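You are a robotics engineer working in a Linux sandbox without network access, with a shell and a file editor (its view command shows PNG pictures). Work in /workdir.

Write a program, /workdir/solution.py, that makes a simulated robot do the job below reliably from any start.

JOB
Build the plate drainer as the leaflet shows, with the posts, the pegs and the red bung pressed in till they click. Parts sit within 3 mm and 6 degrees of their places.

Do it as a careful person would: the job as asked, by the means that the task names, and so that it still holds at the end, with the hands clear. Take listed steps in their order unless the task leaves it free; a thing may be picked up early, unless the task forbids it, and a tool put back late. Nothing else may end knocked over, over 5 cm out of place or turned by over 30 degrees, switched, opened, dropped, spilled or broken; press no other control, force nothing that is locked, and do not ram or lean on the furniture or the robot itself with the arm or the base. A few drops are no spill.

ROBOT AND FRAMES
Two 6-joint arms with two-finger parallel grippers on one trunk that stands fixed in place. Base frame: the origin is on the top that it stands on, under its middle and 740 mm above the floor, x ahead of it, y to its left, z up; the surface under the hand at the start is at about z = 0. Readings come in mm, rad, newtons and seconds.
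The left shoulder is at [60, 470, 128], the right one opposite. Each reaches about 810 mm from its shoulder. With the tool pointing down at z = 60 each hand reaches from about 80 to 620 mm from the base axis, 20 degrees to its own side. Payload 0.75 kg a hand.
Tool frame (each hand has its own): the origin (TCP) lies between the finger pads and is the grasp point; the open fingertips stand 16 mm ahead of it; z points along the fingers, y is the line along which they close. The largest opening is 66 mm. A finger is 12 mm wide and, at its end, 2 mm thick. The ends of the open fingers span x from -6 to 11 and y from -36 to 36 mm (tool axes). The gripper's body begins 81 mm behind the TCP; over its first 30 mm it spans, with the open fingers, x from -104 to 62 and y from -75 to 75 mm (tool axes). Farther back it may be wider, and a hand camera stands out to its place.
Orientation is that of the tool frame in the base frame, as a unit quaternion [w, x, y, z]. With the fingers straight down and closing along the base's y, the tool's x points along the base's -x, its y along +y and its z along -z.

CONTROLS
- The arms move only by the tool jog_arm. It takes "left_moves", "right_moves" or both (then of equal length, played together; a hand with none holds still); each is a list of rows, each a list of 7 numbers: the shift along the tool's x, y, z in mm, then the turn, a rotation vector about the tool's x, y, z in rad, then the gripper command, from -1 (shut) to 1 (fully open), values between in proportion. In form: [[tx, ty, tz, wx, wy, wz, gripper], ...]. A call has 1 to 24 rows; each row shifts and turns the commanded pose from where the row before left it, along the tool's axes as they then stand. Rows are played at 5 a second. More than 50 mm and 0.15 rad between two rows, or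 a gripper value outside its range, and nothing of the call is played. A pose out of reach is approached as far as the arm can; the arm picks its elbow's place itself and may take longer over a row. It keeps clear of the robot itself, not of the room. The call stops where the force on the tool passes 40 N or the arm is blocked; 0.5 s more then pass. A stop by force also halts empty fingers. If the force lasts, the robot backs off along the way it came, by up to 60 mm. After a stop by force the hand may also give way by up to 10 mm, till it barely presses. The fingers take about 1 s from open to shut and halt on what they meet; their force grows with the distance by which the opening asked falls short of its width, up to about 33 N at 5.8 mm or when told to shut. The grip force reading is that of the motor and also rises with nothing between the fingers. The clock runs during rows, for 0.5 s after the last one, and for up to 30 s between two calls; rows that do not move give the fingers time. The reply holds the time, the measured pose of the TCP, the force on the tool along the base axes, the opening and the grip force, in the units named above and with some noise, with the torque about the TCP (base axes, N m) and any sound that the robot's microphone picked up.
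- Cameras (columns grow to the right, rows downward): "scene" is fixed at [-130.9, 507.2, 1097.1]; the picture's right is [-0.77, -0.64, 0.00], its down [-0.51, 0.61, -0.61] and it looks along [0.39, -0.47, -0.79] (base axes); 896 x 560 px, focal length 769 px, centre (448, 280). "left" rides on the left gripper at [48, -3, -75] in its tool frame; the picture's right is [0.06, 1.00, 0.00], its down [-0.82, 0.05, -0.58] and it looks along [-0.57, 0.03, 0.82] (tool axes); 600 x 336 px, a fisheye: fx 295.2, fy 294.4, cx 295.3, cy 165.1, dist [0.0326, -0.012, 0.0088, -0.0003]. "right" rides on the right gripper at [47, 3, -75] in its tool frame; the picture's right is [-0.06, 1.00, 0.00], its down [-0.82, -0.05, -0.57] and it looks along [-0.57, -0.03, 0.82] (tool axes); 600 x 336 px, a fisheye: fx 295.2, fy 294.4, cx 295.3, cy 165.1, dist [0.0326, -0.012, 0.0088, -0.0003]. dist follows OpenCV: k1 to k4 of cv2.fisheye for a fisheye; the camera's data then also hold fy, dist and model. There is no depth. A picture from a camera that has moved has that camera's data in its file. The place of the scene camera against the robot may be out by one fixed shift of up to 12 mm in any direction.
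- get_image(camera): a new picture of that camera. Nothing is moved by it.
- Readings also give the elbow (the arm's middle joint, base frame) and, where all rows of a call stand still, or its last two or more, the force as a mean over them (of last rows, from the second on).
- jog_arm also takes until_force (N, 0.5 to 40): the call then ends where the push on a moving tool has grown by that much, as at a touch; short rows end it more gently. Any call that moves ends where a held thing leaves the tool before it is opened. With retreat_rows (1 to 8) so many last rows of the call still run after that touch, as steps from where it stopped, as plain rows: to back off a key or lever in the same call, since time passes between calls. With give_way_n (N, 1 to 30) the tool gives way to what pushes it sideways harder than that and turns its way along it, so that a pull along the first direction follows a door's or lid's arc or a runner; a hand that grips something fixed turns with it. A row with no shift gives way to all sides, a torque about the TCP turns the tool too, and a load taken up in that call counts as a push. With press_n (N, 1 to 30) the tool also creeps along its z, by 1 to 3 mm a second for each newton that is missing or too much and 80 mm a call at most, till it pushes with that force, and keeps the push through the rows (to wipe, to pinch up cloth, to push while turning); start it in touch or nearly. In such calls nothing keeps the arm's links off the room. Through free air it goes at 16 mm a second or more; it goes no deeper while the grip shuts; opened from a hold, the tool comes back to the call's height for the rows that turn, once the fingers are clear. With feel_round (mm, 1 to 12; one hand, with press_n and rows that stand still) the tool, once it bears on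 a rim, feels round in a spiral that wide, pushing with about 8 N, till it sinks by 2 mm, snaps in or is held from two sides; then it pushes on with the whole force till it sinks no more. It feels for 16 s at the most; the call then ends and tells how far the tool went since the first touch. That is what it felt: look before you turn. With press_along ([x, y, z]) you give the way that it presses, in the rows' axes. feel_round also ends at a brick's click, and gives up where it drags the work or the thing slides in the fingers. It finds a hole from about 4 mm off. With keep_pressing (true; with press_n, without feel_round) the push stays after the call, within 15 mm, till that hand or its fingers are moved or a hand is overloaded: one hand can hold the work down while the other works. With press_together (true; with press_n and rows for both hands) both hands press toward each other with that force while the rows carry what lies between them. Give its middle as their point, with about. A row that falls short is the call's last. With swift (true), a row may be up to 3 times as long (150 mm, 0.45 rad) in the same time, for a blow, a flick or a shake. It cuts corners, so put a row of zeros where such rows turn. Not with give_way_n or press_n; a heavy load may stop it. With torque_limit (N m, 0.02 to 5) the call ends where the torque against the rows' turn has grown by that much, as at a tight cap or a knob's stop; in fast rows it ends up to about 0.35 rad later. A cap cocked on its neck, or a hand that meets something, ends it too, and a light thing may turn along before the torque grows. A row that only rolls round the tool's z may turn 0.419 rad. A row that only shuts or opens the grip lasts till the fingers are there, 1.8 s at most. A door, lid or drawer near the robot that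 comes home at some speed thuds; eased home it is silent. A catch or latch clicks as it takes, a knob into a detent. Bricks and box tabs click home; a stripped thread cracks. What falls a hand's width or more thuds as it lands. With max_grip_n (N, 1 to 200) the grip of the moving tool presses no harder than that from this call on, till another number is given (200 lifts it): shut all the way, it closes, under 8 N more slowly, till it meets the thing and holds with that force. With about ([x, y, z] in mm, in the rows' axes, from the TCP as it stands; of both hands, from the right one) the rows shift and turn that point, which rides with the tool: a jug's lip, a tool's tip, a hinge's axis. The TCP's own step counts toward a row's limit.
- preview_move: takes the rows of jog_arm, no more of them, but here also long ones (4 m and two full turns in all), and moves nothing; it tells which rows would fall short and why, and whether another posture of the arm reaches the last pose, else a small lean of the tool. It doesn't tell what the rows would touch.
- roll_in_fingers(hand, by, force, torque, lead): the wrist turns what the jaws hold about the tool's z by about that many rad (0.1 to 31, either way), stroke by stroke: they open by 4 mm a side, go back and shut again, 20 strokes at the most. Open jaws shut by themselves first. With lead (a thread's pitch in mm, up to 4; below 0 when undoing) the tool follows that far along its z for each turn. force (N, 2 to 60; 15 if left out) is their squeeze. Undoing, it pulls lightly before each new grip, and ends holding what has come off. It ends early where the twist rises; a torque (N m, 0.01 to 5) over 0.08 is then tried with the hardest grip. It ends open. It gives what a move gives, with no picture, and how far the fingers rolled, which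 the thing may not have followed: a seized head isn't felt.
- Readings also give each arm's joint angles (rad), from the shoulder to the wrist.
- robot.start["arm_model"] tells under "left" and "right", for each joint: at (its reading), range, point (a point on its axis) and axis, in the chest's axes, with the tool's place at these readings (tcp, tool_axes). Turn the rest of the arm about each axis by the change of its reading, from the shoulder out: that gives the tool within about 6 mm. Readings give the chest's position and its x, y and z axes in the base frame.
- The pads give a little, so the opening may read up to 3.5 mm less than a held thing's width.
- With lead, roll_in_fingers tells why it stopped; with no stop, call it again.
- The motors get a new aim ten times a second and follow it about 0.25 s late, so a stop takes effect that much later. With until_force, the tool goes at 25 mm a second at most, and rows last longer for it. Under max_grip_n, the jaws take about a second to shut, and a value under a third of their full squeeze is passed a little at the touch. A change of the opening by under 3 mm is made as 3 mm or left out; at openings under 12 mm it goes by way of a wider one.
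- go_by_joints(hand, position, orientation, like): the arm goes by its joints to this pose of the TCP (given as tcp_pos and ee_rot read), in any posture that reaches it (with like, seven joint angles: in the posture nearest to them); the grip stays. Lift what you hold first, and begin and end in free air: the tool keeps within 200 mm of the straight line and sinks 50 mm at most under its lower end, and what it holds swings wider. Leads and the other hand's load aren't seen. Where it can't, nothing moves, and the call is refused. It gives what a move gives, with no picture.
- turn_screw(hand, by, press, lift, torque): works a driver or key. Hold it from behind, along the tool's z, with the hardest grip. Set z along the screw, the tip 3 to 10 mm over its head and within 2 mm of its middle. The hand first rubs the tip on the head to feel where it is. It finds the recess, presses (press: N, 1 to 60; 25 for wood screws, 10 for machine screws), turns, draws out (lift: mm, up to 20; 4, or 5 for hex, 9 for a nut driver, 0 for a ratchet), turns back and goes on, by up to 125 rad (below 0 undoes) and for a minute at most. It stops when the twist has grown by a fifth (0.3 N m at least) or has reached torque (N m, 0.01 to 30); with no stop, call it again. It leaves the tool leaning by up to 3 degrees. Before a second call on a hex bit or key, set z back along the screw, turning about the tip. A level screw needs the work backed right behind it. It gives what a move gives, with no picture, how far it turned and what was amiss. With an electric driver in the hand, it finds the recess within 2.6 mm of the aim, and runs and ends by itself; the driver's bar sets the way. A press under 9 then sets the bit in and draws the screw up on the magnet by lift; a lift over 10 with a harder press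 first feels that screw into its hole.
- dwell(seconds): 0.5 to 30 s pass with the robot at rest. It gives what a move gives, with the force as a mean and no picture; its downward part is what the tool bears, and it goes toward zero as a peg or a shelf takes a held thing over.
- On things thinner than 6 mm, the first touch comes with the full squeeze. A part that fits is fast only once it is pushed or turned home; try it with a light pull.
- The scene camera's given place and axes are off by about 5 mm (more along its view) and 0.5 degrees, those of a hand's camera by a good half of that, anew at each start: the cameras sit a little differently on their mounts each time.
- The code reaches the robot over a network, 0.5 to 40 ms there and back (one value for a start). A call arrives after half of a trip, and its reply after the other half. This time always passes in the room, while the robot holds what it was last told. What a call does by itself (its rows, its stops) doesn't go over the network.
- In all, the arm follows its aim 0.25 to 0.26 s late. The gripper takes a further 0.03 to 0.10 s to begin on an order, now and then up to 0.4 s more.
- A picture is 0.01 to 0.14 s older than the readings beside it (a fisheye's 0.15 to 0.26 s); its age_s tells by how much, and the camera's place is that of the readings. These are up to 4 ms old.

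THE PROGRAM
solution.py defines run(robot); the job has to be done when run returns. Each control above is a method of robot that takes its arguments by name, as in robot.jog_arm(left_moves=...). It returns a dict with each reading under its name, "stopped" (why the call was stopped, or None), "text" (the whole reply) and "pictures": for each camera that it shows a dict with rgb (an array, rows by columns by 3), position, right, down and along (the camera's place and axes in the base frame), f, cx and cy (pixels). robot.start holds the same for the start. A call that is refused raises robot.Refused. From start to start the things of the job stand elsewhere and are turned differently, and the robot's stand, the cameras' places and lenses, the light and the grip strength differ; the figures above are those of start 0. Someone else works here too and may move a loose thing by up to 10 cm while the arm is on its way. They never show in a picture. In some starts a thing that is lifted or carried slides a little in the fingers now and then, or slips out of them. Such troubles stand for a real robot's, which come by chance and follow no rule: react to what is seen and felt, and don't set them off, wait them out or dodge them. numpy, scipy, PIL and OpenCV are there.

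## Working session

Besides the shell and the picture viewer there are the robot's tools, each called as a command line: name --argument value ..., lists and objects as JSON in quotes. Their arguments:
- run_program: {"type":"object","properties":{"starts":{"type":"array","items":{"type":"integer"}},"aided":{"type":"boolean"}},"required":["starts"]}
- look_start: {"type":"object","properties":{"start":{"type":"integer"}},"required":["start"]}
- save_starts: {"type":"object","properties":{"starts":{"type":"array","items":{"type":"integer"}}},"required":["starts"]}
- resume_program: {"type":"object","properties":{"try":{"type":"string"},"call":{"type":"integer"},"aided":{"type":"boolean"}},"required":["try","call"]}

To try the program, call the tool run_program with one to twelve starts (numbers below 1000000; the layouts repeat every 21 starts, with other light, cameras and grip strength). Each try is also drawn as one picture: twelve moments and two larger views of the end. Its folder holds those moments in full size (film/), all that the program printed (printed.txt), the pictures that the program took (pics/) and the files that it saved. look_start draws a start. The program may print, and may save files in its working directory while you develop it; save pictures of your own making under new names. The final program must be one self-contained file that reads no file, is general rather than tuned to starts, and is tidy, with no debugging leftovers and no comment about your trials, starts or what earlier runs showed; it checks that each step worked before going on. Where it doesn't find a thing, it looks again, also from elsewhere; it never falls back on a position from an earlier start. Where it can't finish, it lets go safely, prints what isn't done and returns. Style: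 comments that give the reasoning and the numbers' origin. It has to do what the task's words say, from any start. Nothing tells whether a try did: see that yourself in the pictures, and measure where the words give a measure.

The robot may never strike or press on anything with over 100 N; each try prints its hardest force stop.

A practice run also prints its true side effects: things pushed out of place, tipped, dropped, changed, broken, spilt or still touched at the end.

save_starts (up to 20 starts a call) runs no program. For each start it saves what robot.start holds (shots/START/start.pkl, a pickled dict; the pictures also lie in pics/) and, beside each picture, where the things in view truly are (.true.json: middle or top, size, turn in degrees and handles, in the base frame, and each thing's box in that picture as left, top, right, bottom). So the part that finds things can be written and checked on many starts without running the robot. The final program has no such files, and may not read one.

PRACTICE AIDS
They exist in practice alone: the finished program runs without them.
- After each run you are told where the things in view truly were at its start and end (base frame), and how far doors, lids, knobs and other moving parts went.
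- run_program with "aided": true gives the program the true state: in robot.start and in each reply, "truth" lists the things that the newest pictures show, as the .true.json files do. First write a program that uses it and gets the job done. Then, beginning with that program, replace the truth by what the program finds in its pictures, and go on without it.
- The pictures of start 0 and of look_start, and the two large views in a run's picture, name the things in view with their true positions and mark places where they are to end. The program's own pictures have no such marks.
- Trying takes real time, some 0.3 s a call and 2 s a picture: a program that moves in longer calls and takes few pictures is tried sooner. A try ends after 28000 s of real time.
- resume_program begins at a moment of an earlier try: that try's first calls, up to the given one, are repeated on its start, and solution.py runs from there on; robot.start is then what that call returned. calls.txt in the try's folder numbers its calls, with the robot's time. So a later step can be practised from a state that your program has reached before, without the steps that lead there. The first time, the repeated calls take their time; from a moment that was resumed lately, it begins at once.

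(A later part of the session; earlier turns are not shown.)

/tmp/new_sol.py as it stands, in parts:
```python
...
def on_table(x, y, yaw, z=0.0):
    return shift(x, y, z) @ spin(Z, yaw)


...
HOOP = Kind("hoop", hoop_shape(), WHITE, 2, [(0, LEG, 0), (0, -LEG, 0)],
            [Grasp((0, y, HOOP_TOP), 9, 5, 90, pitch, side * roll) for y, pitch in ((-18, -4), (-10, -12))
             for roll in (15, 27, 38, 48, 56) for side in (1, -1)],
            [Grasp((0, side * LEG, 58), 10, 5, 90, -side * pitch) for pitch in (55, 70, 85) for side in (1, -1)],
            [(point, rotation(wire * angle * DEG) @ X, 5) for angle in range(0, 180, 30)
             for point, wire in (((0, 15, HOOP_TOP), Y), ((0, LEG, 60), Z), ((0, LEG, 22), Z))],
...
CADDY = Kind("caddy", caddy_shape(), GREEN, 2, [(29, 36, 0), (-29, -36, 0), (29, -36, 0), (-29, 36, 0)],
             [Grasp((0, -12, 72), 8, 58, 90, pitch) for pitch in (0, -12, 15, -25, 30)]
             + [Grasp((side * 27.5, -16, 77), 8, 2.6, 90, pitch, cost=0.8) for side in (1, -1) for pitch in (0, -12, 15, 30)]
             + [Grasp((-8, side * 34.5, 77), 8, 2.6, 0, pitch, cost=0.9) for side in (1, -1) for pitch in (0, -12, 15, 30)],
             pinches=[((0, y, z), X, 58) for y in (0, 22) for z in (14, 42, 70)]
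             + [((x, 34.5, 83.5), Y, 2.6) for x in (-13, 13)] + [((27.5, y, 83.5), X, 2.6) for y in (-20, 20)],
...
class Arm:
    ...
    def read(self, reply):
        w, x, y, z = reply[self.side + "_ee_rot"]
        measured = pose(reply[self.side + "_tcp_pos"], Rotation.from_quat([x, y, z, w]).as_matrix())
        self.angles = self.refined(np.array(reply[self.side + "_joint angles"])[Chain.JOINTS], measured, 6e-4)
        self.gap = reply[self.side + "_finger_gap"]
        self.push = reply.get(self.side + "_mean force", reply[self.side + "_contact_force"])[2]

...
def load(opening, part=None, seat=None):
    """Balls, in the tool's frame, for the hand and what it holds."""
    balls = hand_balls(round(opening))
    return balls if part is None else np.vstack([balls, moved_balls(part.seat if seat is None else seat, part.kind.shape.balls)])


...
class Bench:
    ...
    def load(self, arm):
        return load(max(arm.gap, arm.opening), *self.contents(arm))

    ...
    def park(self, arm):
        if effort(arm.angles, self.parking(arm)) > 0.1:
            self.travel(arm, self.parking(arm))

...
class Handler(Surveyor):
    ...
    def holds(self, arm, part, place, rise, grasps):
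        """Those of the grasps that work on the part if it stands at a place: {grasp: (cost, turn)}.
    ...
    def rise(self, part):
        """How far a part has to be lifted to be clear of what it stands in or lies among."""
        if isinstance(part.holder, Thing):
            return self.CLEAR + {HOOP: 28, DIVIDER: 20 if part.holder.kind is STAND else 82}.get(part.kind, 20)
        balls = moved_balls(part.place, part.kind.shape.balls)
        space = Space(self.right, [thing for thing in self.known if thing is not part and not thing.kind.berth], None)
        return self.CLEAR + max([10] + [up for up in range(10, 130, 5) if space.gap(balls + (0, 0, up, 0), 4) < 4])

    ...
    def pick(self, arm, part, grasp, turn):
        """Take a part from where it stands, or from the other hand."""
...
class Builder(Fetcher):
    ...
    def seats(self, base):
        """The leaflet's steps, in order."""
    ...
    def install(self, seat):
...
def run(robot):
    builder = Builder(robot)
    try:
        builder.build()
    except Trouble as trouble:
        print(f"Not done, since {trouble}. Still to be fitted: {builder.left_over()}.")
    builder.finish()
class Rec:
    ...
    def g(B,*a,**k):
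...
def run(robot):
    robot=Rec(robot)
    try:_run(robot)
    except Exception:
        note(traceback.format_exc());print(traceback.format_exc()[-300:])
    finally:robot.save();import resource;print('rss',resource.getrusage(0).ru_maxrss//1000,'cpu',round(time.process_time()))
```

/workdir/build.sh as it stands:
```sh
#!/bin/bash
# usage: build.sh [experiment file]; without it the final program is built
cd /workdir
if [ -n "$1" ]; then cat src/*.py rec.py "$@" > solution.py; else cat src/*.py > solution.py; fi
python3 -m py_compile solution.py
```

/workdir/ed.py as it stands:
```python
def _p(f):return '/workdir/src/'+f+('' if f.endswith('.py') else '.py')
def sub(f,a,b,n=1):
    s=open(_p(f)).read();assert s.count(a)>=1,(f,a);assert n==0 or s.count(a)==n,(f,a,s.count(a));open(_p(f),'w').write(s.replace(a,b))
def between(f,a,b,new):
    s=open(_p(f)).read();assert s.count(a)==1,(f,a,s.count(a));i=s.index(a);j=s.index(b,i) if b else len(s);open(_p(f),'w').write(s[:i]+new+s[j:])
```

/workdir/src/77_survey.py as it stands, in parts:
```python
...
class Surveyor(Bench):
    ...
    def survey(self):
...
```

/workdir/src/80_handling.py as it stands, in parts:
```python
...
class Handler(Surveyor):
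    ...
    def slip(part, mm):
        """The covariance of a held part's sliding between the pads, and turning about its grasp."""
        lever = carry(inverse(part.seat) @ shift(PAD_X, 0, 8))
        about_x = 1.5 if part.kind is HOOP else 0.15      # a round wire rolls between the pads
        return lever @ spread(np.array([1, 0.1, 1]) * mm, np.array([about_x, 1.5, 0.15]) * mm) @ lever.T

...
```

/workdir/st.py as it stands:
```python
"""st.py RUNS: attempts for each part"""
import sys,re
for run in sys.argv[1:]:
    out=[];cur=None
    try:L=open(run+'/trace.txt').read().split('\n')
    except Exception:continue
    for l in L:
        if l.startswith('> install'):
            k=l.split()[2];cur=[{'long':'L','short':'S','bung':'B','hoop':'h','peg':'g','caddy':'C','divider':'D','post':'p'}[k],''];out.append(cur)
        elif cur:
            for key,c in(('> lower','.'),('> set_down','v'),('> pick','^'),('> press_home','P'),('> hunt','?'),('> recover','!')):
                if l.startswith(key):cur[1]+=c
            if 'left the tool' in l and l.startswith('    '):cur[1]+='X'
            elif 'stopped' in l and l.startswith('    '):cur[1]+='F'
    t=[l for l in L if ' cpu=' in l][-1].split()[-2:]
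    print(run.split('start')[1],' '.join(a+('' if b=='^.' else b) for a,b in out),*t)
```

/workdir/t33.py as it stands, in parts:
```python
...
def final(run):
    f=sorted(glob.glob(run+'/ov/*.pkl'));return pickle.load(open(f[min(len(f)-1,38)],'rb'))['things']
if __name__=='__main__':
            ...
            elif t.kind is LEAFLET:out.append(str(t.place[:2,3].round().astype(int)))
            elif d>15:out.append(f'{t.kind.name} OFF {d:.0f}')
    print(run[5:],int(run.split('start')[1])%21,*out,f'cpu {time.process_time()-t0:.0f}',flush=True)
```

```bash
cat /tmp/s1.txt /tmp/s2.txt | grep -c .; cat /tmp/s1.txt /tmp/s2.txt | grep 'LOST\|OFF\|Error'; cat /tmp/s1.txt /tmp/s2.txt | awk '{print $NF}' | tr '\n' ' '; cd /workdir;  grep -n '^>\|^!\|^<' runs/026_start122/trace.txt | awk '/install caddy/{f=1} /install divider/{f=0} f' | cut -c1-120; awk '/install caddy/{f=1} /install divider/{f=0} f' runs/026_start122/trace.txt | sed -n '20,110p' | cut -c1-170
```

```text
36
022_start12 12 [ 537 -169] [538 516] caddy OFF 49 cpu 41
022_start16 16 [ 544 -181] [544 505] caddy OFF 93 cpu 44
022_start3 3 [539 513] [ 542 -173] short rail OFF 450 cpu 29
022_start4 4 [ 551 -174] [553 512] caddy OFF 39 cpu 28
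023_start92 8 [ 544 -173] [544 515] bung OFF 347 cpu 31
023_start93 9 [ 548 -165] [541 520] bung OFF 422 cpu 36
023_start94 10 [ 547 -172] [542 514] bung OFF 349 cpu 34
023_start95 11 [ 518 -207] [542 520] bung OFF 101 short rail LOST cpu 34
023_start96 12 [ 537 -176] [536 519] bung OFF 230 cpu 37
023_start97 13 [ 539 -179] [544 507] bung OFF 147 cpu 38
023_start98 14 [ 535 -174] [537 513] bung OFF 341 cpu 37
023_start99 15 [ 539 -176] [538 511] bung OFF 168 cpu 42
025_start100 16 [ 548 -175] [550 510] bung OFF 293 cpu 39
025_start101 17 [ 542 -212] [555 506] bung OFF 252 cpu 34
025_start102 18 [ 525 -260] [559 404] bung OFF 292 cpu 37
025_start103 19 [ 551 -173] [548 513] bung OFF 159 cpu 35
025_start104 20 [ 527 -202] [541 513] bung OFF 154 cpu 37
025_start105 0 [ 544 -173] [537 515] bung OFF 282 cpu 31
025_start106 1 [ 546 -226] [543 469] bung OFF 317 cpu 38
025_start107 2 [ 532 -179] [538 507] bung OFF 296 cpu 29
025_start108 3 [542 510] [ 541 -176] bung OFF 218 cpu 29
025_start109 4 [ 551 -175] [553 511] bung OFF 263 cpu 38
025_start110 5 [ 539 -167] [536 519] bung OFF 103 cpu 33
025_start111 6 [ 542 -179] [549 507] bung OFF 257 cpu 39
026_start104 20 [ 531 -200] [540 515] bung OFF 388 cpu 43
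026_start112 7 [ 543 -181] [554 509] bung OFF 163 cpu 33
026_start113 8 [ 540 -174] [544 512] bung OFF 348 cpu 37
026_start114 9 [ 546 -169] [540 517] bung OFF 417 cpu 38
026_start115 10 [ 543 -173] [541 516] short rail OFF 461 short rail OFF 349 cpu 41
026_start116 11 [ 515 -204] [531 524] bung OFF 103 short rail LOST cpu 30
026_start117 12 [ 537 -191] [545 505] bung OFF 228 cpu 39
026_start118 13 [ 537 -182] [540 504] bung OFF 145 cpu 37
026_start119 14 [ 538 -171] [536 514] bung OFF 339 cpu 40
026_start120 15 [ 542 -169] [538 516] bung OFF 168 cpu 37
026_start121 16 [ 545 -176] [543 509] bung OFF 294 cpu 36
026_start122 17 [ 539 -222] [558 500] bung OFF 252 cpu 34
41 44 29 28 31 36 34 34 37 38 37 42 39 34 37 35 37 31 38 29 29 38 33 39 43 33 37 38 41 30 39 37 40 37 36 34 466:> install caddy #365 t=475.9 cpu=63
467:> pick right caddy grasp[0]  #365 t=475.9 cpu=64
468:> reach_for right caddy grasp[0]  #366 t=481.0 cpu=64
471:> confirm caddy #369 t=485.6 cpu=64
475:< confirm False
476:!  reach_for the caddy is not where it was seen
477:!  pick the caddy is not where it was seen
478:> recover #375 t=493.1 cpu=65
479:> hunt caddy #375 t=493.1 cpu=65
480:> rummage caddy   #383 t=503.6 cpu=67
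485:< rummage True
486:> rummage caddy   #391 t=533.9 cpu=88
491:< rummage True
492:> pick right caddy grasp[9]  #391 t=533.9 cpu=116
493:> reach_for right caddy grasp[9]  #391 t=533.9 cpu=116
495:< reach_for [-0.27  0.49 -0.4   0.    0.   -0.  ]
496:> fit caddy caddy  #401 t=577.6 cpu=116
497:> watch caddy  #403 t=584.9 cpu=117
498:< watch [ 1.1   0.63  0.97  0.27  0.94 -0.3 ]
507:> lower caddy  caddy -1.5 #411 t=592.0 cpu=119
516:> press right 12 2.5 #419 t=600.0 cpu=119
522:> press right 12 2.5 #424 t=605.3 cpu=119
524:< lower [ 1.11 -1.42  9.56]
525:> press right 12 8.858887520540922 #425 t=606.5 cpu=119
528:> shows_in caddy caddy 4  #427 t=608.7 cpu=119
533:< shows_in False
538:> lower caddy  caddy -1.5 #433 t=611.7 cpu=120
548:> press right 12 2.5 #442 t=620.5 cpu=120
551:< lower [ 0.59 -0.29 13.87]
556:> lower caddy  caddy -1.5 #448 t=624.8 cpu=121
566:> press right 12 2.5 #457 t=633.9 cpu=121
569:< lower [-0.69 -1.   13.3 ]
570:> watch caddy  #460 t=637.2 cpu=121
571:< watch [ 1.39  0.91  0.71 -0.68  0.95  1.08]
576:> lower caddy  caddy -1.5 #464 t=640.5 cpu=122
587:> press right 12 2.5 #474 t=650.5 cpu=123
592:> press right 12 2.5 #478 t=654.8 cpu=123
595:< lower [ 0.07 -1.35  8.36]
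596:> press right 12 7.663323400739453 #480 t=657.0 cpu=123
600:> shows_in caddy caddy 4  #483 t=660.3 cpu=123
605:< shows_in False
614:> lower caddy  caddy -1.5 #493 t=666.1 cpu=125
621:> press right 12 2.5 #499 t=672.4 cpu=125
627:< lower [ 0.05  0.11 14.25]
632:> lower caddy  caddy -1.5 #508 t=680.0 cpu=126
643:> press right 12 2.5 #518 t=690.0 cpu=126
649:< lower [-0.66 -1.57 13.27]
650:> watch caddy  #524 t=696.6 cpu=126
651:< watch [ 1.28  0.47  1.45 -0.52  0.44  0.77]
660:> lower caddy  caddy -1.5 #532 t=701.8 cpu=128
670:> press right 12 2.5 #541 t=710.5 cpu=128
673:< lower [-0.   -1.27 14.81]
678:> lower caddy  caddy -1.5 #547 t=714.8 cpu=129
686:> press right 12 2.5 #554 t=722.0 cpu=129
690:< lower [ 0.02  0.3  14.33]
695:> lower caddy  caddy -1.5 #561 t=727.4 cpu=129
703:> press right 12 2.5 #568 t=734.6 cpu=129
707:< lower [-0.32 -1.45 14.51]
708:> watch caddy  #572 t=739.1 cpu=130
709:< watch [ 1.47  0.68  1.09 -0.79  0.9   1.27]
714:> lower caddy  caddy -1.5 #576 t=741.5 cpu=130
722:> press right 12 2.5 #583 t=748.6 cpu=130
725:< lower [ 0.55 -0.45 13.8 ]
734:> lower caddy  caddy -1.5 #593 t=755.3 cpu=132
744:> press right 12 2.5 #602 t=764.1 cpu=132
748:< lower [0.38 0.18 0.86]
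749:> press right 12 0.16416440275956679 #605 t=767.5 cpu=132
753:> shows_in caddy caddy 4  #608 t=770.8 cpu=132
758:< shows_in True
759:< fit False
760:> inspect caddy caddy #612 t=775.1 cpu=133
765:< inspect (np.float64(0.6629254080681605), np.float64(0.5167359497087676), np.float64(0.008744417437660468))
< rummage True
> rummage caddy   #391 t=533.9 cpu=88
   [384] r caddy n=208 s=0.80 [  4.6 -13.7  -0.5] [  0.1   0.3 -14. ] 
   [386] r caddy n=212 s=0.79 [  6.4 -13.9  -1.1] [  0.1  -0.  -14. ] 
   [388] r caddy n=211 s=0.83 [  6.  -14.4  -0.6] [  0.1  -0.  -13.9] 
   [390] r caddy n=232 s=0.85 [  6.1 -14.1  -0.5] [  0.1  -0.  -13.9] 
< rummage True
> pick right caddy grasp[9]  #391 t=533.9 cpu=116
> reach_for right caddy grasp[9]  #391 t=533.9 cpu=116
   [394] r caddy n=134 s=0.84 [-1.  -0.4 -0.1] [-0.   1.1 -0.2] 
< reach_for [-0.27  0.49 -0.4   0.    0.   -0.  ]
> fit caddy caddy  #401 t=577.6 cpu=116
> watch caddy  #403 t=584.9 cpu=117
< watch [ 1.1   0.63  0.97  0.27  0.94 -0.3 ]
   [405] l base n=268 s=0.63 [-0.1  0.5 -0.1] [ 0.1  0.  -0.2] 
   [406] r base n=242 s=0.63 [0.8 0.3 0.3] [-0.   0.  -0.2] 
   [405] l caddy n=181 s=0.59 [0.6 0.  0.6] [-0.1  0.1 -0.4] 
   [406] r caddy n=136 s=0.56 [-0.5 -0.1  0.9] [-0.5  0.5 -0.5] 
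   [409] l base n=265 s=0.63 [-0.3  0.2 -0.1] [0. 0. 0.] 
   [410] r base n=212 s=0.62 [0.5 0.1 0.3] [-0.  0.  0.] 
   [409] l caddy n=181 s=0.59 [ 0.7 -0.2  0.1] [ 0.  -0.4  0.1] 
   [410] r caddy n=137 s=0.58 [-0.  -0.4  0.4] [-0.3 -0.  -0.1] 
> lower caddy  caddy -1.5 #411 t=592.0 cpu=119
    411 [-0.  -1.7 14.  -0.2 -1.6 14. ] F [-3.7 -3.6 -0.4] gap 1.9 lag [ 6  8 -4  0  0  1] 
    412 [-0.3 -0.4  8.6 -0.5 -0.2  8.4] F [ 0.8 -0.4  4.1] gap 1.9 lag [ 4  4  6 -3 -3  2] 
    413 [-0.   0.5  6.  -0.1  0.5  5.8] F [ 1.5 -0.2  3.8] gap 1.9 lag [ 2  4  6 -3 -4  2] 
    414 [-0.2  0.6  4.3 -0.3  0.6  4.1] F [0.8 0.  3.2] gap 1.9 lag [ 2  4  5 -3 -4  2] 
    415 [-0.2  0.8  2.8 -0.3  0.9  2.6] F [1.3 0.6 3.4] gap 1.9 lag [ 2  6  4 -3 -4  1] 
    416 [ 0.5 -0.4  0.9  0.4 -0.3  0.8] F [2.7 1.8 3.1] gap 1.9 lag [ 2  2  5 -3  2  1] 
    417 [-0.3 -0.   0.2  0.1 -0.3  0.7] F [-3.6 -2.  -1.5] gap 1.9 lag [-3  1 -8  5  7 -1] 
    418 [ 1.3 -0.3 -0.2  1.4 -0.4 -0.1] F [1.5 1.1 7.5] gap 1.9 lag [-5  8  9  2 -4 -3] 
> press right 12 2.5 #419 t=600.0 cpu=119
    419 [ 0.4 -1.5 -1.6 -0.1  0.1 -0.2] F [ 0.4 -0.8  6.7] gap 2.1 lag [ 1 13  9  1  1 -2] 
    420 [ 0.3 -2.7 -3.4 -0.4  0.3 -0.7] F [ 0.8 -1.7 11.4] gap 2.2 lag [  5  17  13   3   0 -10] 
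    421 [ 0.5 -2.6 -3.8 -0.2  0.4 -0.4] F [ 1.2 -1.   7.9] gap 2.4 lag [ 9  4  5  3 -3 -6] 
    422 [ 0.9 -0.4 -2.8  0.  -0.1 -0. ] F [ 2.1 -1.   4.8] gap 2.2 lag [ 7  0  1  4  1 -5] 
    423 [-0.1 -1.7 -4.5  0.2 -2.  -4.4] F [ 1.  -0.3 12.6] gap 2.4 lag [ 2 14 12  1 -9  3] 
> press right 12 2.5 #424 t=605.3 cpu=119
    424 [ 0.2  0.2  0.2  0.  -0.  -0.1] F [-1.  -2.4  5.9] gap 2.4 lag [ 0 -3 -2  3 -5  1] 
< lower [ 1.11 -1.42  9.56]
> press right 12 8.858887520540922 #425 t=606.5 cpu=119
    425 [ 0.3  0.1 -0.4  0.1 -0.2  0.1] F [ 1.7 -0.3 12. ] gap 2.4 lag [-1  5  3  3  0  2] 
    426 [ 0.4  0.6 -0.1  0.1 -0.2 -0.2] F [-3.3 -2.8  3. ] gap 2.4 lag [-2 -6 -6  5  1 -3] 
> shows_in caddy caddy 4  #427 t=608.7 cpu=119
   [427] l base n=257 s=0.59 [-0.4 -0.2 -0.1] [0.1 0.  0. ] 
   [428] r base n=180 s=0.63 [-0.1  0.3  0.3] [-0.1  0.   0.2] 
   [427] l caddy n=177 s=0.52 [4.1 0.2 1.5] [ 0.1 -3.8  0.8] 
   [428] r caddy n=133 s=0.61 [4.2 0.4 1.9] [ 0.1 -3.1  0.7] 
< shows_in False
   [431] l base n=246 s=0.61 [-0.2 -0.1 -0.1] [ 0.1  0.  -0. ] 
   [432] r base n=212 s=0.63 [ 0.2 -0.1  0.3] [-0.1  0.1 -0. ] 
   [431] l caddy n=181 s=0.60 [-2.9  0.1 -1.8] [ 0.4  1.9 -0.3] 
   [432] r caddy n=135 s=0.53 [-1.9  0.1 -1.3] [ 0.2  1.4 -0.1] 
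> lower caddy  caddy -1.5 #433 t=611.7 cpu=120
    433 [ 2.6  2.6 13.5  3.3  2.1 10.3] F [-4.6 -3.5 -1.2] gap 1.9 lag [-2  6 -4 -2 -1 -3] 
    434 [1.2 1.6 8.5 1.1 1.7 8.1] F [-5.8 -4.5 -2.8] gap 1.9 lag [-3  2 -3 -3 -2 -4] 
    435 [1.7 0.  7.4 1.7 0.  7.1] F [1.4 1.5 3.8] gap 1.9 lag [-2  7  7 -6 -1 -1] 
    436 [-0.4 -0.4  3.9 -0.3 -0.5  4.2] F [0.7 1.1 3.6] gap 1.9 lag [-3  8  3  2  2  2] 
    437 [-0.8  0.1  1.  -1.1  0.3  1.2] F [-2.3 -2.1 -1.2] gap 1.9 lag [-3  1  4  5 -1 -5] 
    438 [-0.1  0.4  2.3 -0.2  0.5  2. ] F [-6.2 -4.  -2.7] gap 1.9 lag [-1  4 -6 -1  2 -2] 
    439 [ 0.6 -0.7  2.3  0.5 -0.5  2.1] F [2.9 0.6 2.2] gap 1.9 lag [ 3  4  8 -3 -4 -2] 
    440 [ 0.4 -0.1  1.6  0.8 -0.4  1.4] F [1.6 1.1 2.9] gap 1.9 lag [ 2  4 10 -4 -6  5] 
    441 [-0.4 -0.7 -0.3  0.3 -1.3  0. ] F [2.2 0.4 7.2] gap 2.1 lag [ 1  7 11  2 -6 10] 
> press right 12 2.5 #442 t=620.5 cpu=120
    442 [-0.  -1.1 -0.8  0.  -0.  -0.2] F [ 2.  -0.2 12. ] gap 2.1 lag [ 3 15  9  0 -1  3] 
    443 [-0.2 -1.1 -0.7 -0.   0.  -0.3] F [-1.4 -2.2  2.6] gap 2.1 lag [ 4  5 -1  0 -1  0] 
< lower [ 0.59 -0.29 13.87]
   [446] l base n=254 s=0.62 [-0.2  0.1 -0. ] [ 0.2 -0.   0.1] 
   [447] r base n=208 s=0.63 [ 0.1 -0.   0.2] [-0.1  0.   0.1] 
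   [446] l caddy n=180 s=0.63 [-1.8 -0.  -0.4] [ 0.4  1.1 -0.2] 
   [447] r caddy n=135 s=0.56 [-1.3  0.1  0.2] [ 0.   0.9 -0.1] 
> lower caddy  caddy -1.5 #448 t=624.8 cpu=121
    448 [-1.5  1.2 14.8 -1.6  1.3 15.2] F [-3.9 -2.4  0. ] gap 1.9 lag [ 1  9 -7  2  5 -5] 
    449 [ 0.1 -0.9 14.1  0.2 -1.  14.4] F [0.3 1.9 3.1] gap 1.9 lag [-2  7  9  4 -4  0] 
    450 [ 0.1 -0.9  8.9  0.3 -1.   9.1] F [0.2 1.  4. ] gap 1.9 lag [-2  6  6  4  0  3] 
    451 [ 0.8 -0.1  5.9  0.6  0.1  5.4] F [0.4 1.  4.2] gap 1.9 lag [ 0 -1 11 -4 -7  3] 
    452 [-0.2 -0.7  4.7 -0.4 -0.6  4.8] F [1.5 0.6 2.6] gap 1.9 lag [ 1  4  7  1 -3 -2] 
    453 [-0.3  1.9  3.6  0.3  1.4  3.2] F [1.9 1.7 2.5] gap 1.9 lag [ 1  4  6 -2 -7  7] 
    454 [-0.2  0.3  2.   0.1  0.1  1.8] F [1.9 1.2 3.1] gap 1.9 lag [-1  4  4 -4 -1  8] 
    455 [-0.4 -1.2 -0.4 -1.  -0.8 -0. ] F [1.8 0.6 3. ] gap 1.9 lag [ 1  6  6  3 -2 -8] 
    456 [ 0.4 -0.4 -0.7  0.8 -0.7 -0.7] F [3.6 2.4 9.4] gap 1.9 lag [ 3  8  8 -1 -4  5] 
> press right 12 2.5 #457 t=633.9 cpu=121
    457 [-0.   0.2 -0.2  0.1 -0.1  0. ] F [ 2.7  1.9 12.9] gap 1.9 lag [ 2 12  9  0 -1  1] 
    458 [ 0.   0.2 -0.1  0.1 -0.1 -0. ] F [1.7 0.7 3.4] gap 1.9 lag [ 2  0 -1  0  0  1] 
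< lower [-0.69 -1.   13.3 ]
> watch caddy  #460 t=637.2 cpu=121
< watch [ 1.39  0.91  0.71 -0.68  0.95  1.08]
   [462] l base n=338 s=0.61 [-0.5 -0.9 -0.2] [-0.1 -0.   0.1] 
   [463] r base n=224 s=0.65 [0.2 0.1 0.5] [0.  0.1 0.1] 
   [462] l caddy n=150 s=0.65 [-2.  -0.8 -0.4] [-0.5  1.6  0.2] 
   [463] r caddy n=136 s=0.59 [-1.7 -0.6  0.7] [-0.3  1.2  0.2] 
```

```bash
cd /workdir; python3 - <<'EOF'
s=open('t33.py').read()
s=s.replace("""    f=sorted(glob.glob(run+'/ov/*.pkl'));return pickle.load(open(f[min(len(f)-1,38)],'rb'))['things']""","""    g=dict(ns);exec(open('/workdir/xt.py').read(),g);N={'spoon caddy':'caddy','drain bung':'bung','drainer base':'base'}
    f=sorted(glob.glob(run+'/ov/*.pkl'))
    return [t for t in pickle.load(open(f[min(len(f)-1,38)],'rb'))['things'] if t[0] in('stand','block')]+[(N.get(k,k),on_table(x,y,0),0) for k,x,y,_ in g['TRUE'][int(run.split('start')[1])%21]]""").replace("elif d>15:","elif d>25:")
open('t33.py','w').write(s)
EOF
(python3 t33.py runs/022_start3 runs/026_start115 runs/026_start104 runs/026_start117 > /tmp/s1.txt 2>&1 &) ; python3 ov.py w=600 runs/026_start122 409 410 427 428 446 447 530 531 591 592 608 609; grep -n 'def caddy_shape' -A22 src/40_parts.py;  grep -n 'FENCE' src/40_parts.py
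```

```text
78:def caddy_shape():
79-    s = Shape()
80-    s.frame(28.8, 35.8, 84.7, Z, 1, GREENISH, step=3)
81-    s.frame(26.2, 33.2, 84.7, Z, -1, BRIGHT, step=3)
82-    s.frame(28.8, 35.8, 0, -Z, 1, GREENISH, step=4)
83-    s.upright_edges(28.8, 35.8, 1, 84, GREENISH)
84-    s.solid_walls(28.8, 35.8, 2.6, 84.7)
85-    s.solid_box((-28.8, -35.8, 0), (28.8, 35.8, 3))
86-    return s
87-
88-
89-def post_shape():
90-    s = Shape()
91-    s.drum(5.9, 0, 18, ANY, (1, 0), 3)          # spigot
92-    s.drum(7.95, 18, 88, ANY)
93-    s.drum(3.9, 88, 110, ANY, (0, 1), 3)        # pin
94-    return s
95-
96-
97-def peg_shape():
98-    s = Shape()
99-    s.drum(4, 0, 18, TEALISH, (1, 0), 3)        # spigot
100-    s.drum(6.05, 18, 112, TEALISH, (1, 0))
12:FENCE = (90.0, -32.0)
22:    s.frame(32.8, 39.8, 21.7, Z, 1, BRIGHT, FENCE)
23:    s.frame(30.1, 37.1, 21.7, Z, -1, BRIGHT, FENCE)
24:    s.solid_walls(33, 40, 3, 22, FENCE)
```

View /workdir/v/a.png

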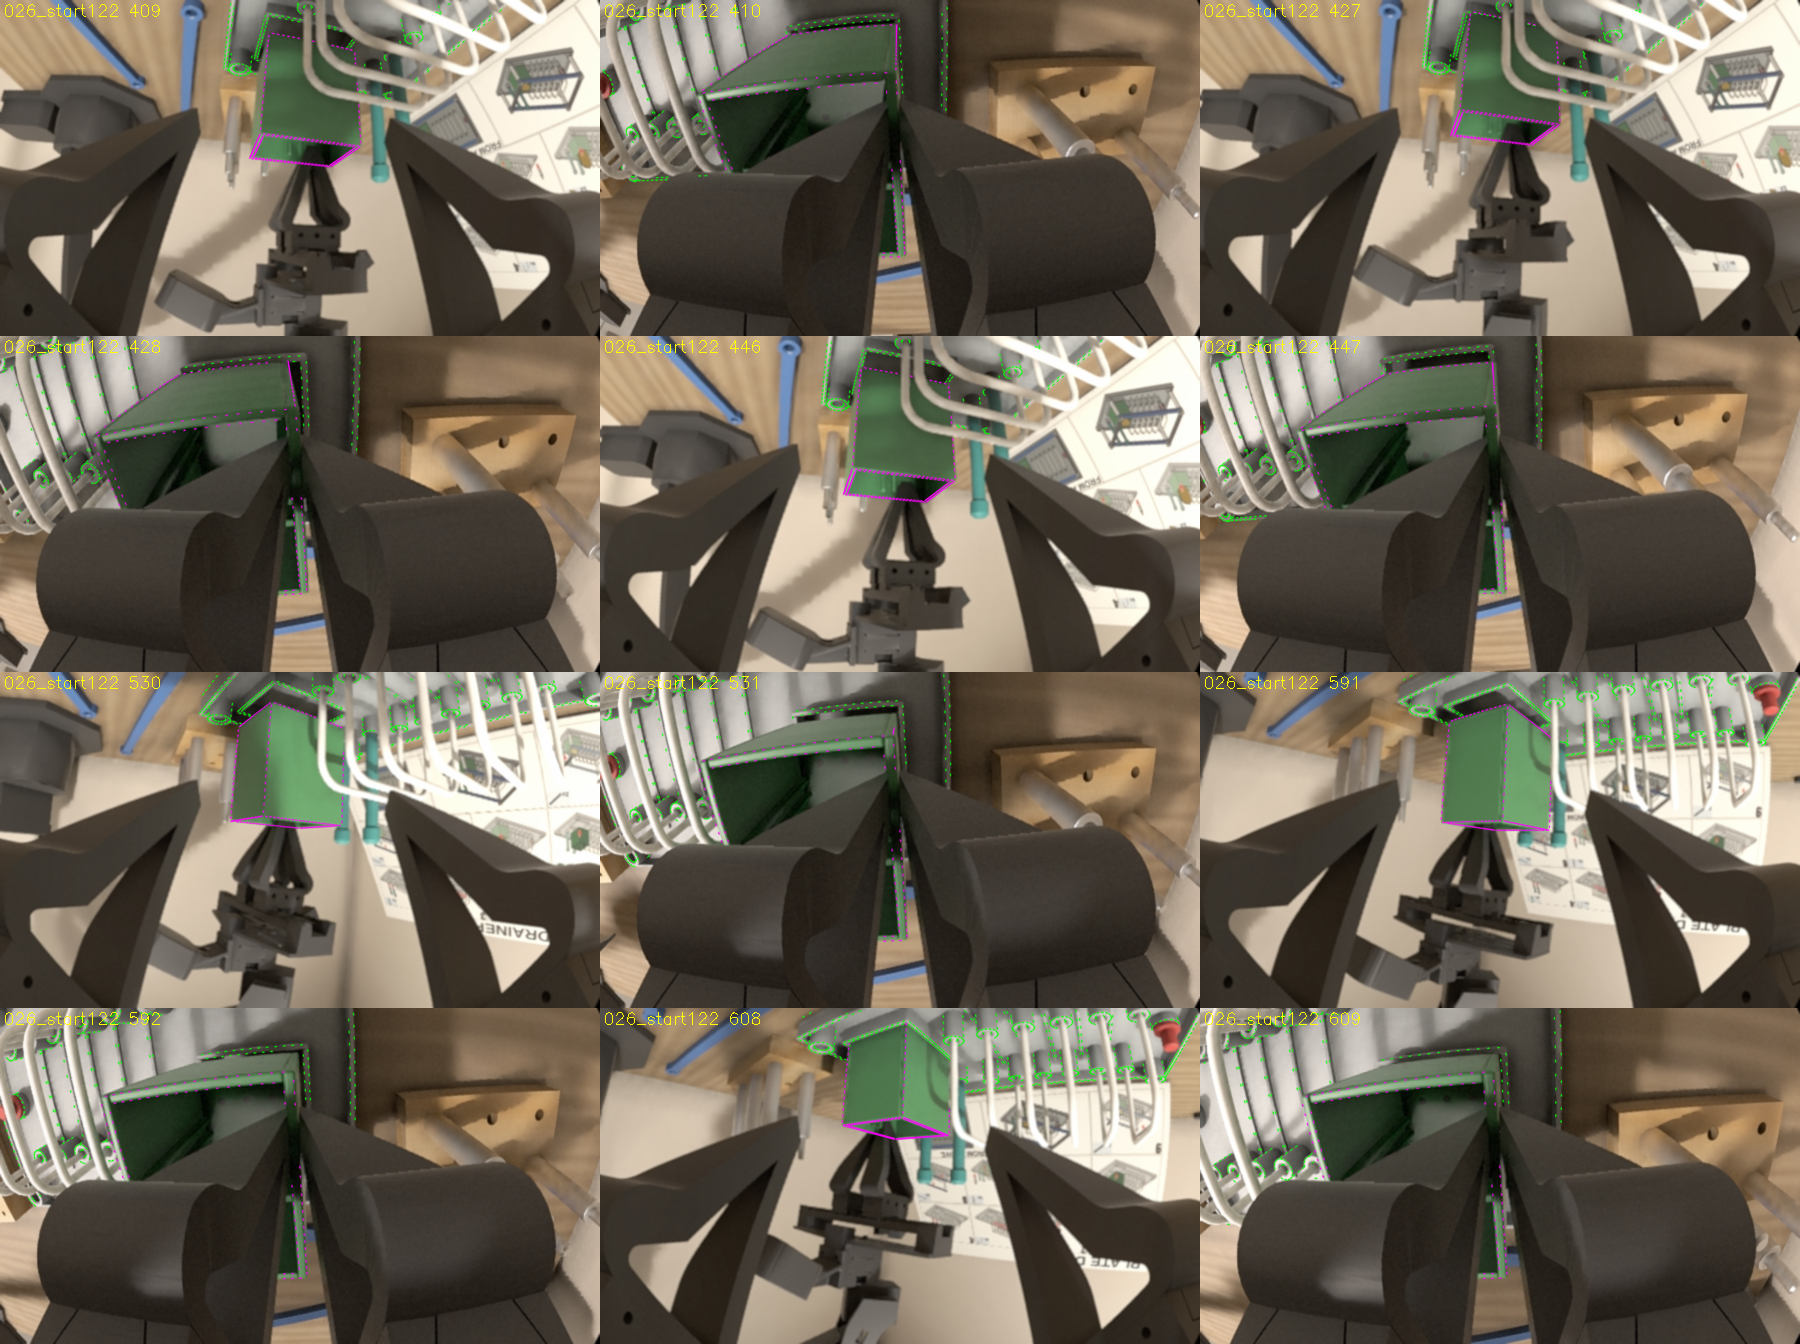

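```bash
cd /workdir; cat /tmp/s1.txt; cat > e.py <<'EOF'
from ed import *
sub('80_handling','''        about_x = 1.5 if part.kind is HOOP else 0.15      # a round wire rolls between the pads
''','''        # A round wire rolls between the pads, and a box that hangs by its thin wall squeezes them askew.
        about_x = 1.5 if part.kind is HOOP or part.holder.grasp.width < 3 else 0.15
''')
EOF
python3 e.py; cat > plan3.py <<'EOF'
del CADDY.grasps[:5]
def _build(B):
    base=B.survey();seat=[s for s in B.seats(base) if s.kind is CADDY][0]
    for i in range(4):
        B.install(seat);part=B.fitted.pop()
        if i<3:
            CADDY.grasps[:]=CADDY.grasps[3:]+CADDY.grasps[:3]
            arm=B.right;h=B.holds(arm,part,part.place,B.rise(part),CADDY.grasps[:8]);g=min(h,key=lambda g:h[g][0]);B.pick(arm,part,g,h[g][1]);B.park(arm)
Builder.build=_build
EOF
./build.sh plan3.py; grep -n 'def place' -B12 -A14 src/60_chart.py | head -60
```

```text
022_start3 3 [539 513] [ 542 -173] cpu 29
9-
10-class Thing:
11-    """Its seat is its pose in the frame of what holds it: a hand, another thing or the table.
12-
13-    A thing that is fast sits in its holder with so little play that the two are seen as one.
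14-    """
15-
16-    def __init__(self, kind, seat, holder=None):
17-        self.kind, self.seat, self.holder = kind, seat, holder
18-        self.lost = self.fast = self.taken = False
19-
20-    @property
21:    def place(self):
22-        return self.seat if self.holder is None else self.holder.place @ self.seat
23-
24-    @property
25-    def root(self):
26-        return self.holder.root if isinstance(self.holder, Thing) else self
27-
28-
29-class Chart:
30-    # What the model of an arm leaves unexplained in one picture, taken at the wrist.
31-    ARM_NOISE = carry(shift(z=-100)) @ spread(0.3, 0.08) @ carry(shift(z=-100)).T
32-
33-    def __init__(self, arms):
34-        self.slots, self.covariance = {}, np.zeros((0, 0))
35-        for arm in arms:
```

run_program --starts '[122,120,121,112]' --aided true

```text
start 122: the program ran to its end; ended at 331 s after 247 calls; force stops 0; side effects: none; picture: runs/027_start122/film.png
truly, at the start (base frame, mm): drainer base middle [371.0, -162.0, 16.0], turned -92.0 degrees; plate hoop middle [316.0, 196.0, 52.0], turned -88.0 degrees; plate hoop middle [317.0, 166.0, 52.0], turned -88.0 degrees; plate hoop middle [318.0, 136.0, 52.0], turned -88.0 degrees; plate hoop middle [319.0, 106.0, 52.0], turned -88.0 degrees; plate hoop middle [320.0, 76.0, 52.0], turned -88.0 degrees; plate hoop middle [321.0, 46.0, 52.0], turned -88.0 degrees; spoon caddy middle [458.0, -428.0, 43.0], turned -87.0 degrees; caddy divider middle [315.0, 226.0, 81.0], turned 2.0 degrees; long rail middle [113.0, -245.0, 5.0], turned 107.0 degrees; short rail middle [451.0, 157.0, 5.0], turned -87.0 degrees; long rail middle [217.0, -373.0, 5.0], turned -98.0 degrees; short rail middle [642.0, 154.0, 5.0], turned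 144.0 degrees; drain bung middle [167.0, 114.0, 13.0], turned -1.0 degrees; corner post middle [282.0, -365.0, 60.0], turned -86.0 degrees; corner post middle [285.0, -410.0, 60.0], turned -86.0 degrees
truly, at the end (base frame, mm): drainer base middle [371.0, -162.0, 16.0], turned -92.0 degrees; plate hoop middle [316.0, 196.0, 52.0], turned -88.0 degrees; plate hoop middle [317.0, 166.0, 52.0], turned -88.0 degrees; plate hoop middle [318.0, 136.0, 52.0], turned -88.0 degrees; plate hoop middle [319.0, 106.0, 52.0], turned -88.0 degrees; plate hoop middle [320.0, 76.0, 52.0], turned -88.0 degrees; plate hoop middle [321.0, 46.0, 52.0], turned -88.0 degrees; spoon caddy middle [336.0, -250.0, 51.0], turned -92.0 degrees; caddy divider middle [315.0, 226.0, 81.0], turned 2.0 degrees; long rail middle [113.0, -245.0, 5.0], turned 107.0 degrees; short rail middle [451.0, 157.0, 5.0], turned -87.0 degrees; long rail middle [217.0, -373.0, 5.0], turned -98.0 degrees; short rail middle [642.0, 154.0, 5.0], turned 144.0 degrees; drain bung middle [167.0, 114.0, 13.0], turned -1.0 degrees; corner post middle [282.0, -365.0, 60.0], turned -86.0 degrees; corner post middle [285.0, -410.0, 60.0], turned -86.0 degrees
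real 566 rss 172 cpu 57

start 120: the program ran to its end; ended at 304 s after 209 calls; force stops 0; side effects: none; picture: runs/027_start120/film.png
truly, at the start (base frame, mm): drainer base middle [413.0, -154.0, 16.0], turned -89.0 degrees; plate hoop middle [261.0, 210.0, 52.0], turned -82.0 degrees; plate hoop middle [265.0, 180.0, 52.0], turned -82.0 degrees; plate hoop middle [270.0, 150.0, 52.0], turned -82.0 degrees; plate hoop middle [274.0, 120.0, 52.0], turned -82.0 degrees; plate hoop middle [278.0, 91.0, 52.0], turned -82.0 degrees; plate hoop middle [282.0, 61.0, 52.0], turned -82.0 degrees; spoon caddy middle [320.0, -539.0, 43.0], turned -100.0 degrees; caddy divider middle [257.0, 239.0, 81.0], turned 8.0 degrees; long rail middle [112.0, 180.0, 5.0], turned -67.0 degrees; short rail middle [492.0, 145.0, 5.0], turned 91.0 degrees; long rail middle [191.0, -329.0, 5.0], turned 83.0 degrees; short rail middle [619.0, 168.0, 5.0], turned 93.0 degrees; drain bung middle [395.0, 144.0, 13.0], turned 163.0 degrees; corner post middle [372.0, -348.0, 60.0], turned -87.0 degrees; corner post middle [374.0, -393.0, 60.0], turned -87.0 degrees
truly, at the end (base frame, mm): drainer base middle [413.0, -154.0, 16.0], turned -89.0 degrees; plate hoop middle [261.0, 210.0, 52.0], turned -82.0 degrees; plate hoop middle [265.0, 180.0, 52.0], turned -82.0 degrees; plate hoop middle [270.0, 150.0, 52.0], turned -82.0 degrees; plate hoop middle [274.0, 120.0, 52.0], turned -82.0 degrees; plate hoop middle [278.0, 91.0, 52.0], turned -82.0 degrees; plate hoop middle [282.0, 61.0, 52.0], turned -82.0 degrees; spoon caddy middle [383.0, -244.0, 51.0], turned -89.0 degrees; caddy divider middle [257.0, 239.0, 81.0], turned 8.0 degrees; long rail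 middle [112.0, 180.0, 5.0], turned -67.0 degrees; short rail middle [492.0, 145.0, 5.0], turned 91.0 degrees; long rail middle [191.0, -329.0, 5.0], turned 83.0 degrees; short rail middle [619.0, 168.0, 5.0], turned 93.0 degrees; drain bung middle [395.0, 144.0, 13.0], turned 163.0 degrees; corner post middle [372.0, -348.0, 60.0], turned -87.0 degrees; corner post middle [374.0, -393.0, 60.0], turned -87.0 degrees
real 508 rss 172 cpu 54

start 121: the program ran to its end; ended at 421 s after 342 calls; force stops 0; side effects: none; picture: runs/027_start121/film.png
truly, at the start (base frame, mm): drainer base middle [393.0, -195.0, 16.0], turned -93.0 degrees; plate hoop middle [356.0, 181.0, 52.0], turned -92.0 degrees; plate hoop middle [355.0, 151.0, 52.0], turned -92.0 degrees; plate hoop middle [353.0, 121.0, 52.0], turned -92.0 degrees; plate hoop middle [352.0, 91.0, 52.0], turned -92.0 degrees; plate hoop middle [351.0, 61.0, 52.0], turned -92.0 degrees; plate hoop middle [350.0, 31.0, 52.0], turned -92.0 degrees; spoon caddy middle [531.0, -538.0, 43.0], turned -114.0 degrees; caddy divider middle [357.0, 211.0, 81.0], turned -2.0 degrees; long rail middle [199.0, -5.0, 5.0], turned -84.0 degrees; short rail middle [448.0, 236.0, 5.0], turned 94.0 degrees; long rail middle [121.0, -195.0, 5.0], turned 100.0 degrees; short rail middle [629.0, 145.0, 5.0], turned 39.0 degrees; drain bung middle [234.0, 179.0, 13.0], turned 42.0 degrees; corner post middle [303.0, -429.0, 60.0], turned -89.0 degrees; corner post middle [304.0, -474.0, 60.0], turned -89.0 degrees
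truly, at the end (base frame, mm): drainer base middle [393.0, -195.0, 16.0], turned -93.0 degrees; plate hoop middle [356.0, 181.0, 52.0], turned -92.0 degrees; plate hoop middle [355.0, 151.0, 52.0], turned -92.0 degrees; plate hoop middle [353.0, 121.0, 52.0], turned -92.0 degrees; plate hoop middle [352.0, 91.0, 52.0], turned -92.0 degrees; plate hoop middle [351.0, 61.0, 52.0], turned -92.0 degrees; plate hoop middle [350.0, 31.0, 52.0], turned -92.0 degrees; spoon caddy middle [358.0, -283.0, 51.0], turned -93.0 degrees; caddy divider middle [357.0, 211.0, 81.0], turned -2.0 degrees; long rail middle [144.0, 29.0, 5.0], turned -79.0 degrees; short rail middle [448.0, 236.0, 5.0], turned 94.0 degrees; long rail middle [121.0, -195.0, 5.0], turned 100.0 degrees; short rail middle [629.0, 145.0, 5.0], turned 39.0 degrees; drain bung middle [234.0, 179.0, 13.0], turned 42.0 degrees; corner post middle [303.0, -429.0, 60.0], turned -89.0 degrees; corner post middle [304.0, -474.0, 60.0], turned -89.0 degrees
real 718 rss 174 cpu 62

start 112: the program ran to its end; ended at 312 s after 228 calls; force stops 0; side effects: none; picture: runs/027_start112/film.png
truly, at the start (base frame, mm): drainer base middle [410.0, -187.0, 16.0], turned -87.0 degrees; plate hoop middle [321.0, 191.0, 52.0], turned -93.0 degrees; plate hoop middle [320.0, 161.0, 52.0], turned -93.0 degrees; plate hoop middle [318.0, 131.0, 52.0], turned -93.0 degrees; plate hoop middle [316.0, 101.0, 52.0], turned -93.0 degrees; plate hoop middle [315.0, 71.0, 52.0], turned -93.0 degrees; plate hoop middle [313.0, 41.0, 52.0], turned -93.0 degrees; spoon caddy middle [500.0, -505.0, 43.0], turned -174.0 degrees; caddy divider middle [323.0, 220.0, 81.0], turned -3.0 degrees; long rail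 middle [160.0, 106.0, 5.0], turned 88.0 degrees; short rail middle [425.0, 143.0, 5.0], turned 86.0 degrees; long rail middle [120.0, -232.0, 5.0], turned 89.0 degrees; short rail middle [501.0, 153.0, 5.0], turned -74.0 degrees; drain bung middle [235.0, -39.0, 13.0], turned 2.0 degrees; corner post middle [343.0, -414.0, 60.0], turned -93.0 degrees; corner post middle [341.0, -459.0, 60.0], turned -93.0 degrees
truly, at the end (base frame, mm): drainer base middle [410.0, -187.0, 16.0], turned -87.0 degrees; plate hoop middle [321.0, 191.0, 52.0], turned -93.0 degrees; plate hoop middle [320.0, 161.0, 52.0], turned -93.0 degrees; plate hoop middle [318.0, 131.0, 52.0], turned -93.0 degrees; plate hoop middle [316.0, 101.0, 52.0], turned -93.0 degrees; plate hoop middle [315.0, 71.0, 52.0], turned -93.0 degrees; plate hoop middle [313.0, 41.0, 52.0], turned -93.0 degrees; spoon caddy middle [385.0, -277.0, 51.0], turned 93.0 degrees; caddy divider middle [323.0, 220.0, 81.0], turned -3.0 degrees; long rail middle [160.0, 106.0, 5.0], turned 88.0 degrees; short rail middle [425.0, 143.0, 5.0], turned 86.0 degrees; long rail middle [120.0, -232.0, 5.0], turned 89.0 degrees; short rail middle [501.0, 153.0, 5.0], turned -74.0 degrees; drain bung middle [235.0, -39.0, 13.0], turned 2.0 degrees; corner post middle [343.0, -414.0, 60.0], turned -93.0 degrees; corner post middle [341.0, -459.0, 60.0], turned -93.0 degrees
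real 528 rss 173 cpu 49
```

```bash
cd /workdir; cat /tmp/s1.txt; python3 st.py runs/027* | cut -c1-200; grep -h '^> pick\|^< lower' runs/027_start121/trace.txt | cut -c1-80; for r in 122 120 112; do grep -h '^> pick' runs/027_start$r/trace.txt | cut -c1-40; done
```

```text
022_start3 3 [539 513] [ 542 -173] cpu 29
026_start115 10 [ 543 -173] [541 516] cpu 40
026_start104 20 [ 531 -200] [540 515] cpu 30
026_start117 12 [ 537 -191] [545 505] cpu 29
112 C^.^ C...^ C.^ C. t=305.8 cpu=48
120 C^.^ C.^ C.^ C. t=298.3 cpu=53
121 C^.^ C.^ C..^ C....... t=415.5 cpu=61
122 C^.^ C.^ C....^ C. t=324.7 cpu=56
> pick right caddy grasp[4]  #63 t=116.2 cpu=35
< lower [-0.77  0.1   0.07]
> pick right caddy grasp[1]  #99 t=157.2 cpu=38
< lower [ 0.22 -0.    0.11]
> pick right caddy grasp[2]  #135 t=201.3 cpu=42
< lower [ 0.12 -0.04  9.43]
< lower [ 0.6  -0.34  0.33]
> pick right caddy grasp[7]  #190 t=264.4 cpu=49
< lower [ 0.12 -0.55 14.54]
< lower [0.01 0.37 9.  ]
< lower [2.14 1.04 9.39]
< lower [-0.77  2.15  8.88]
< lower [-0.22 -0.27 14.46]
< lower [-0.01 -0.97 14.25]
< lower [-0.45  0.76  0.64]
> pick right caddy grasp[0]  #61 t=109.2
> pick right caddy grasp[1]  #96 t=147.1
> pick right caddy grasp[2]  #131 t=191.
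> pick right caddy grasp[7]  #210 t=278.
> pick right caddy grasp[4]  #61 t=117.2
> pick right caddy grasp[1]  #100 t=163.
> pick right caddy grasp[2]  #136 t=208.
> pick right caddy grasp[7]  #173 t=257.
> pick right caddy grasp[8]  #60 t=107.4
> pick right caddy grasp[1]  #95 t=146.6
> pick right caddy grasp[2]  #157 t=213.
> pick right caddy grasp[7]  #192 t=264.
```

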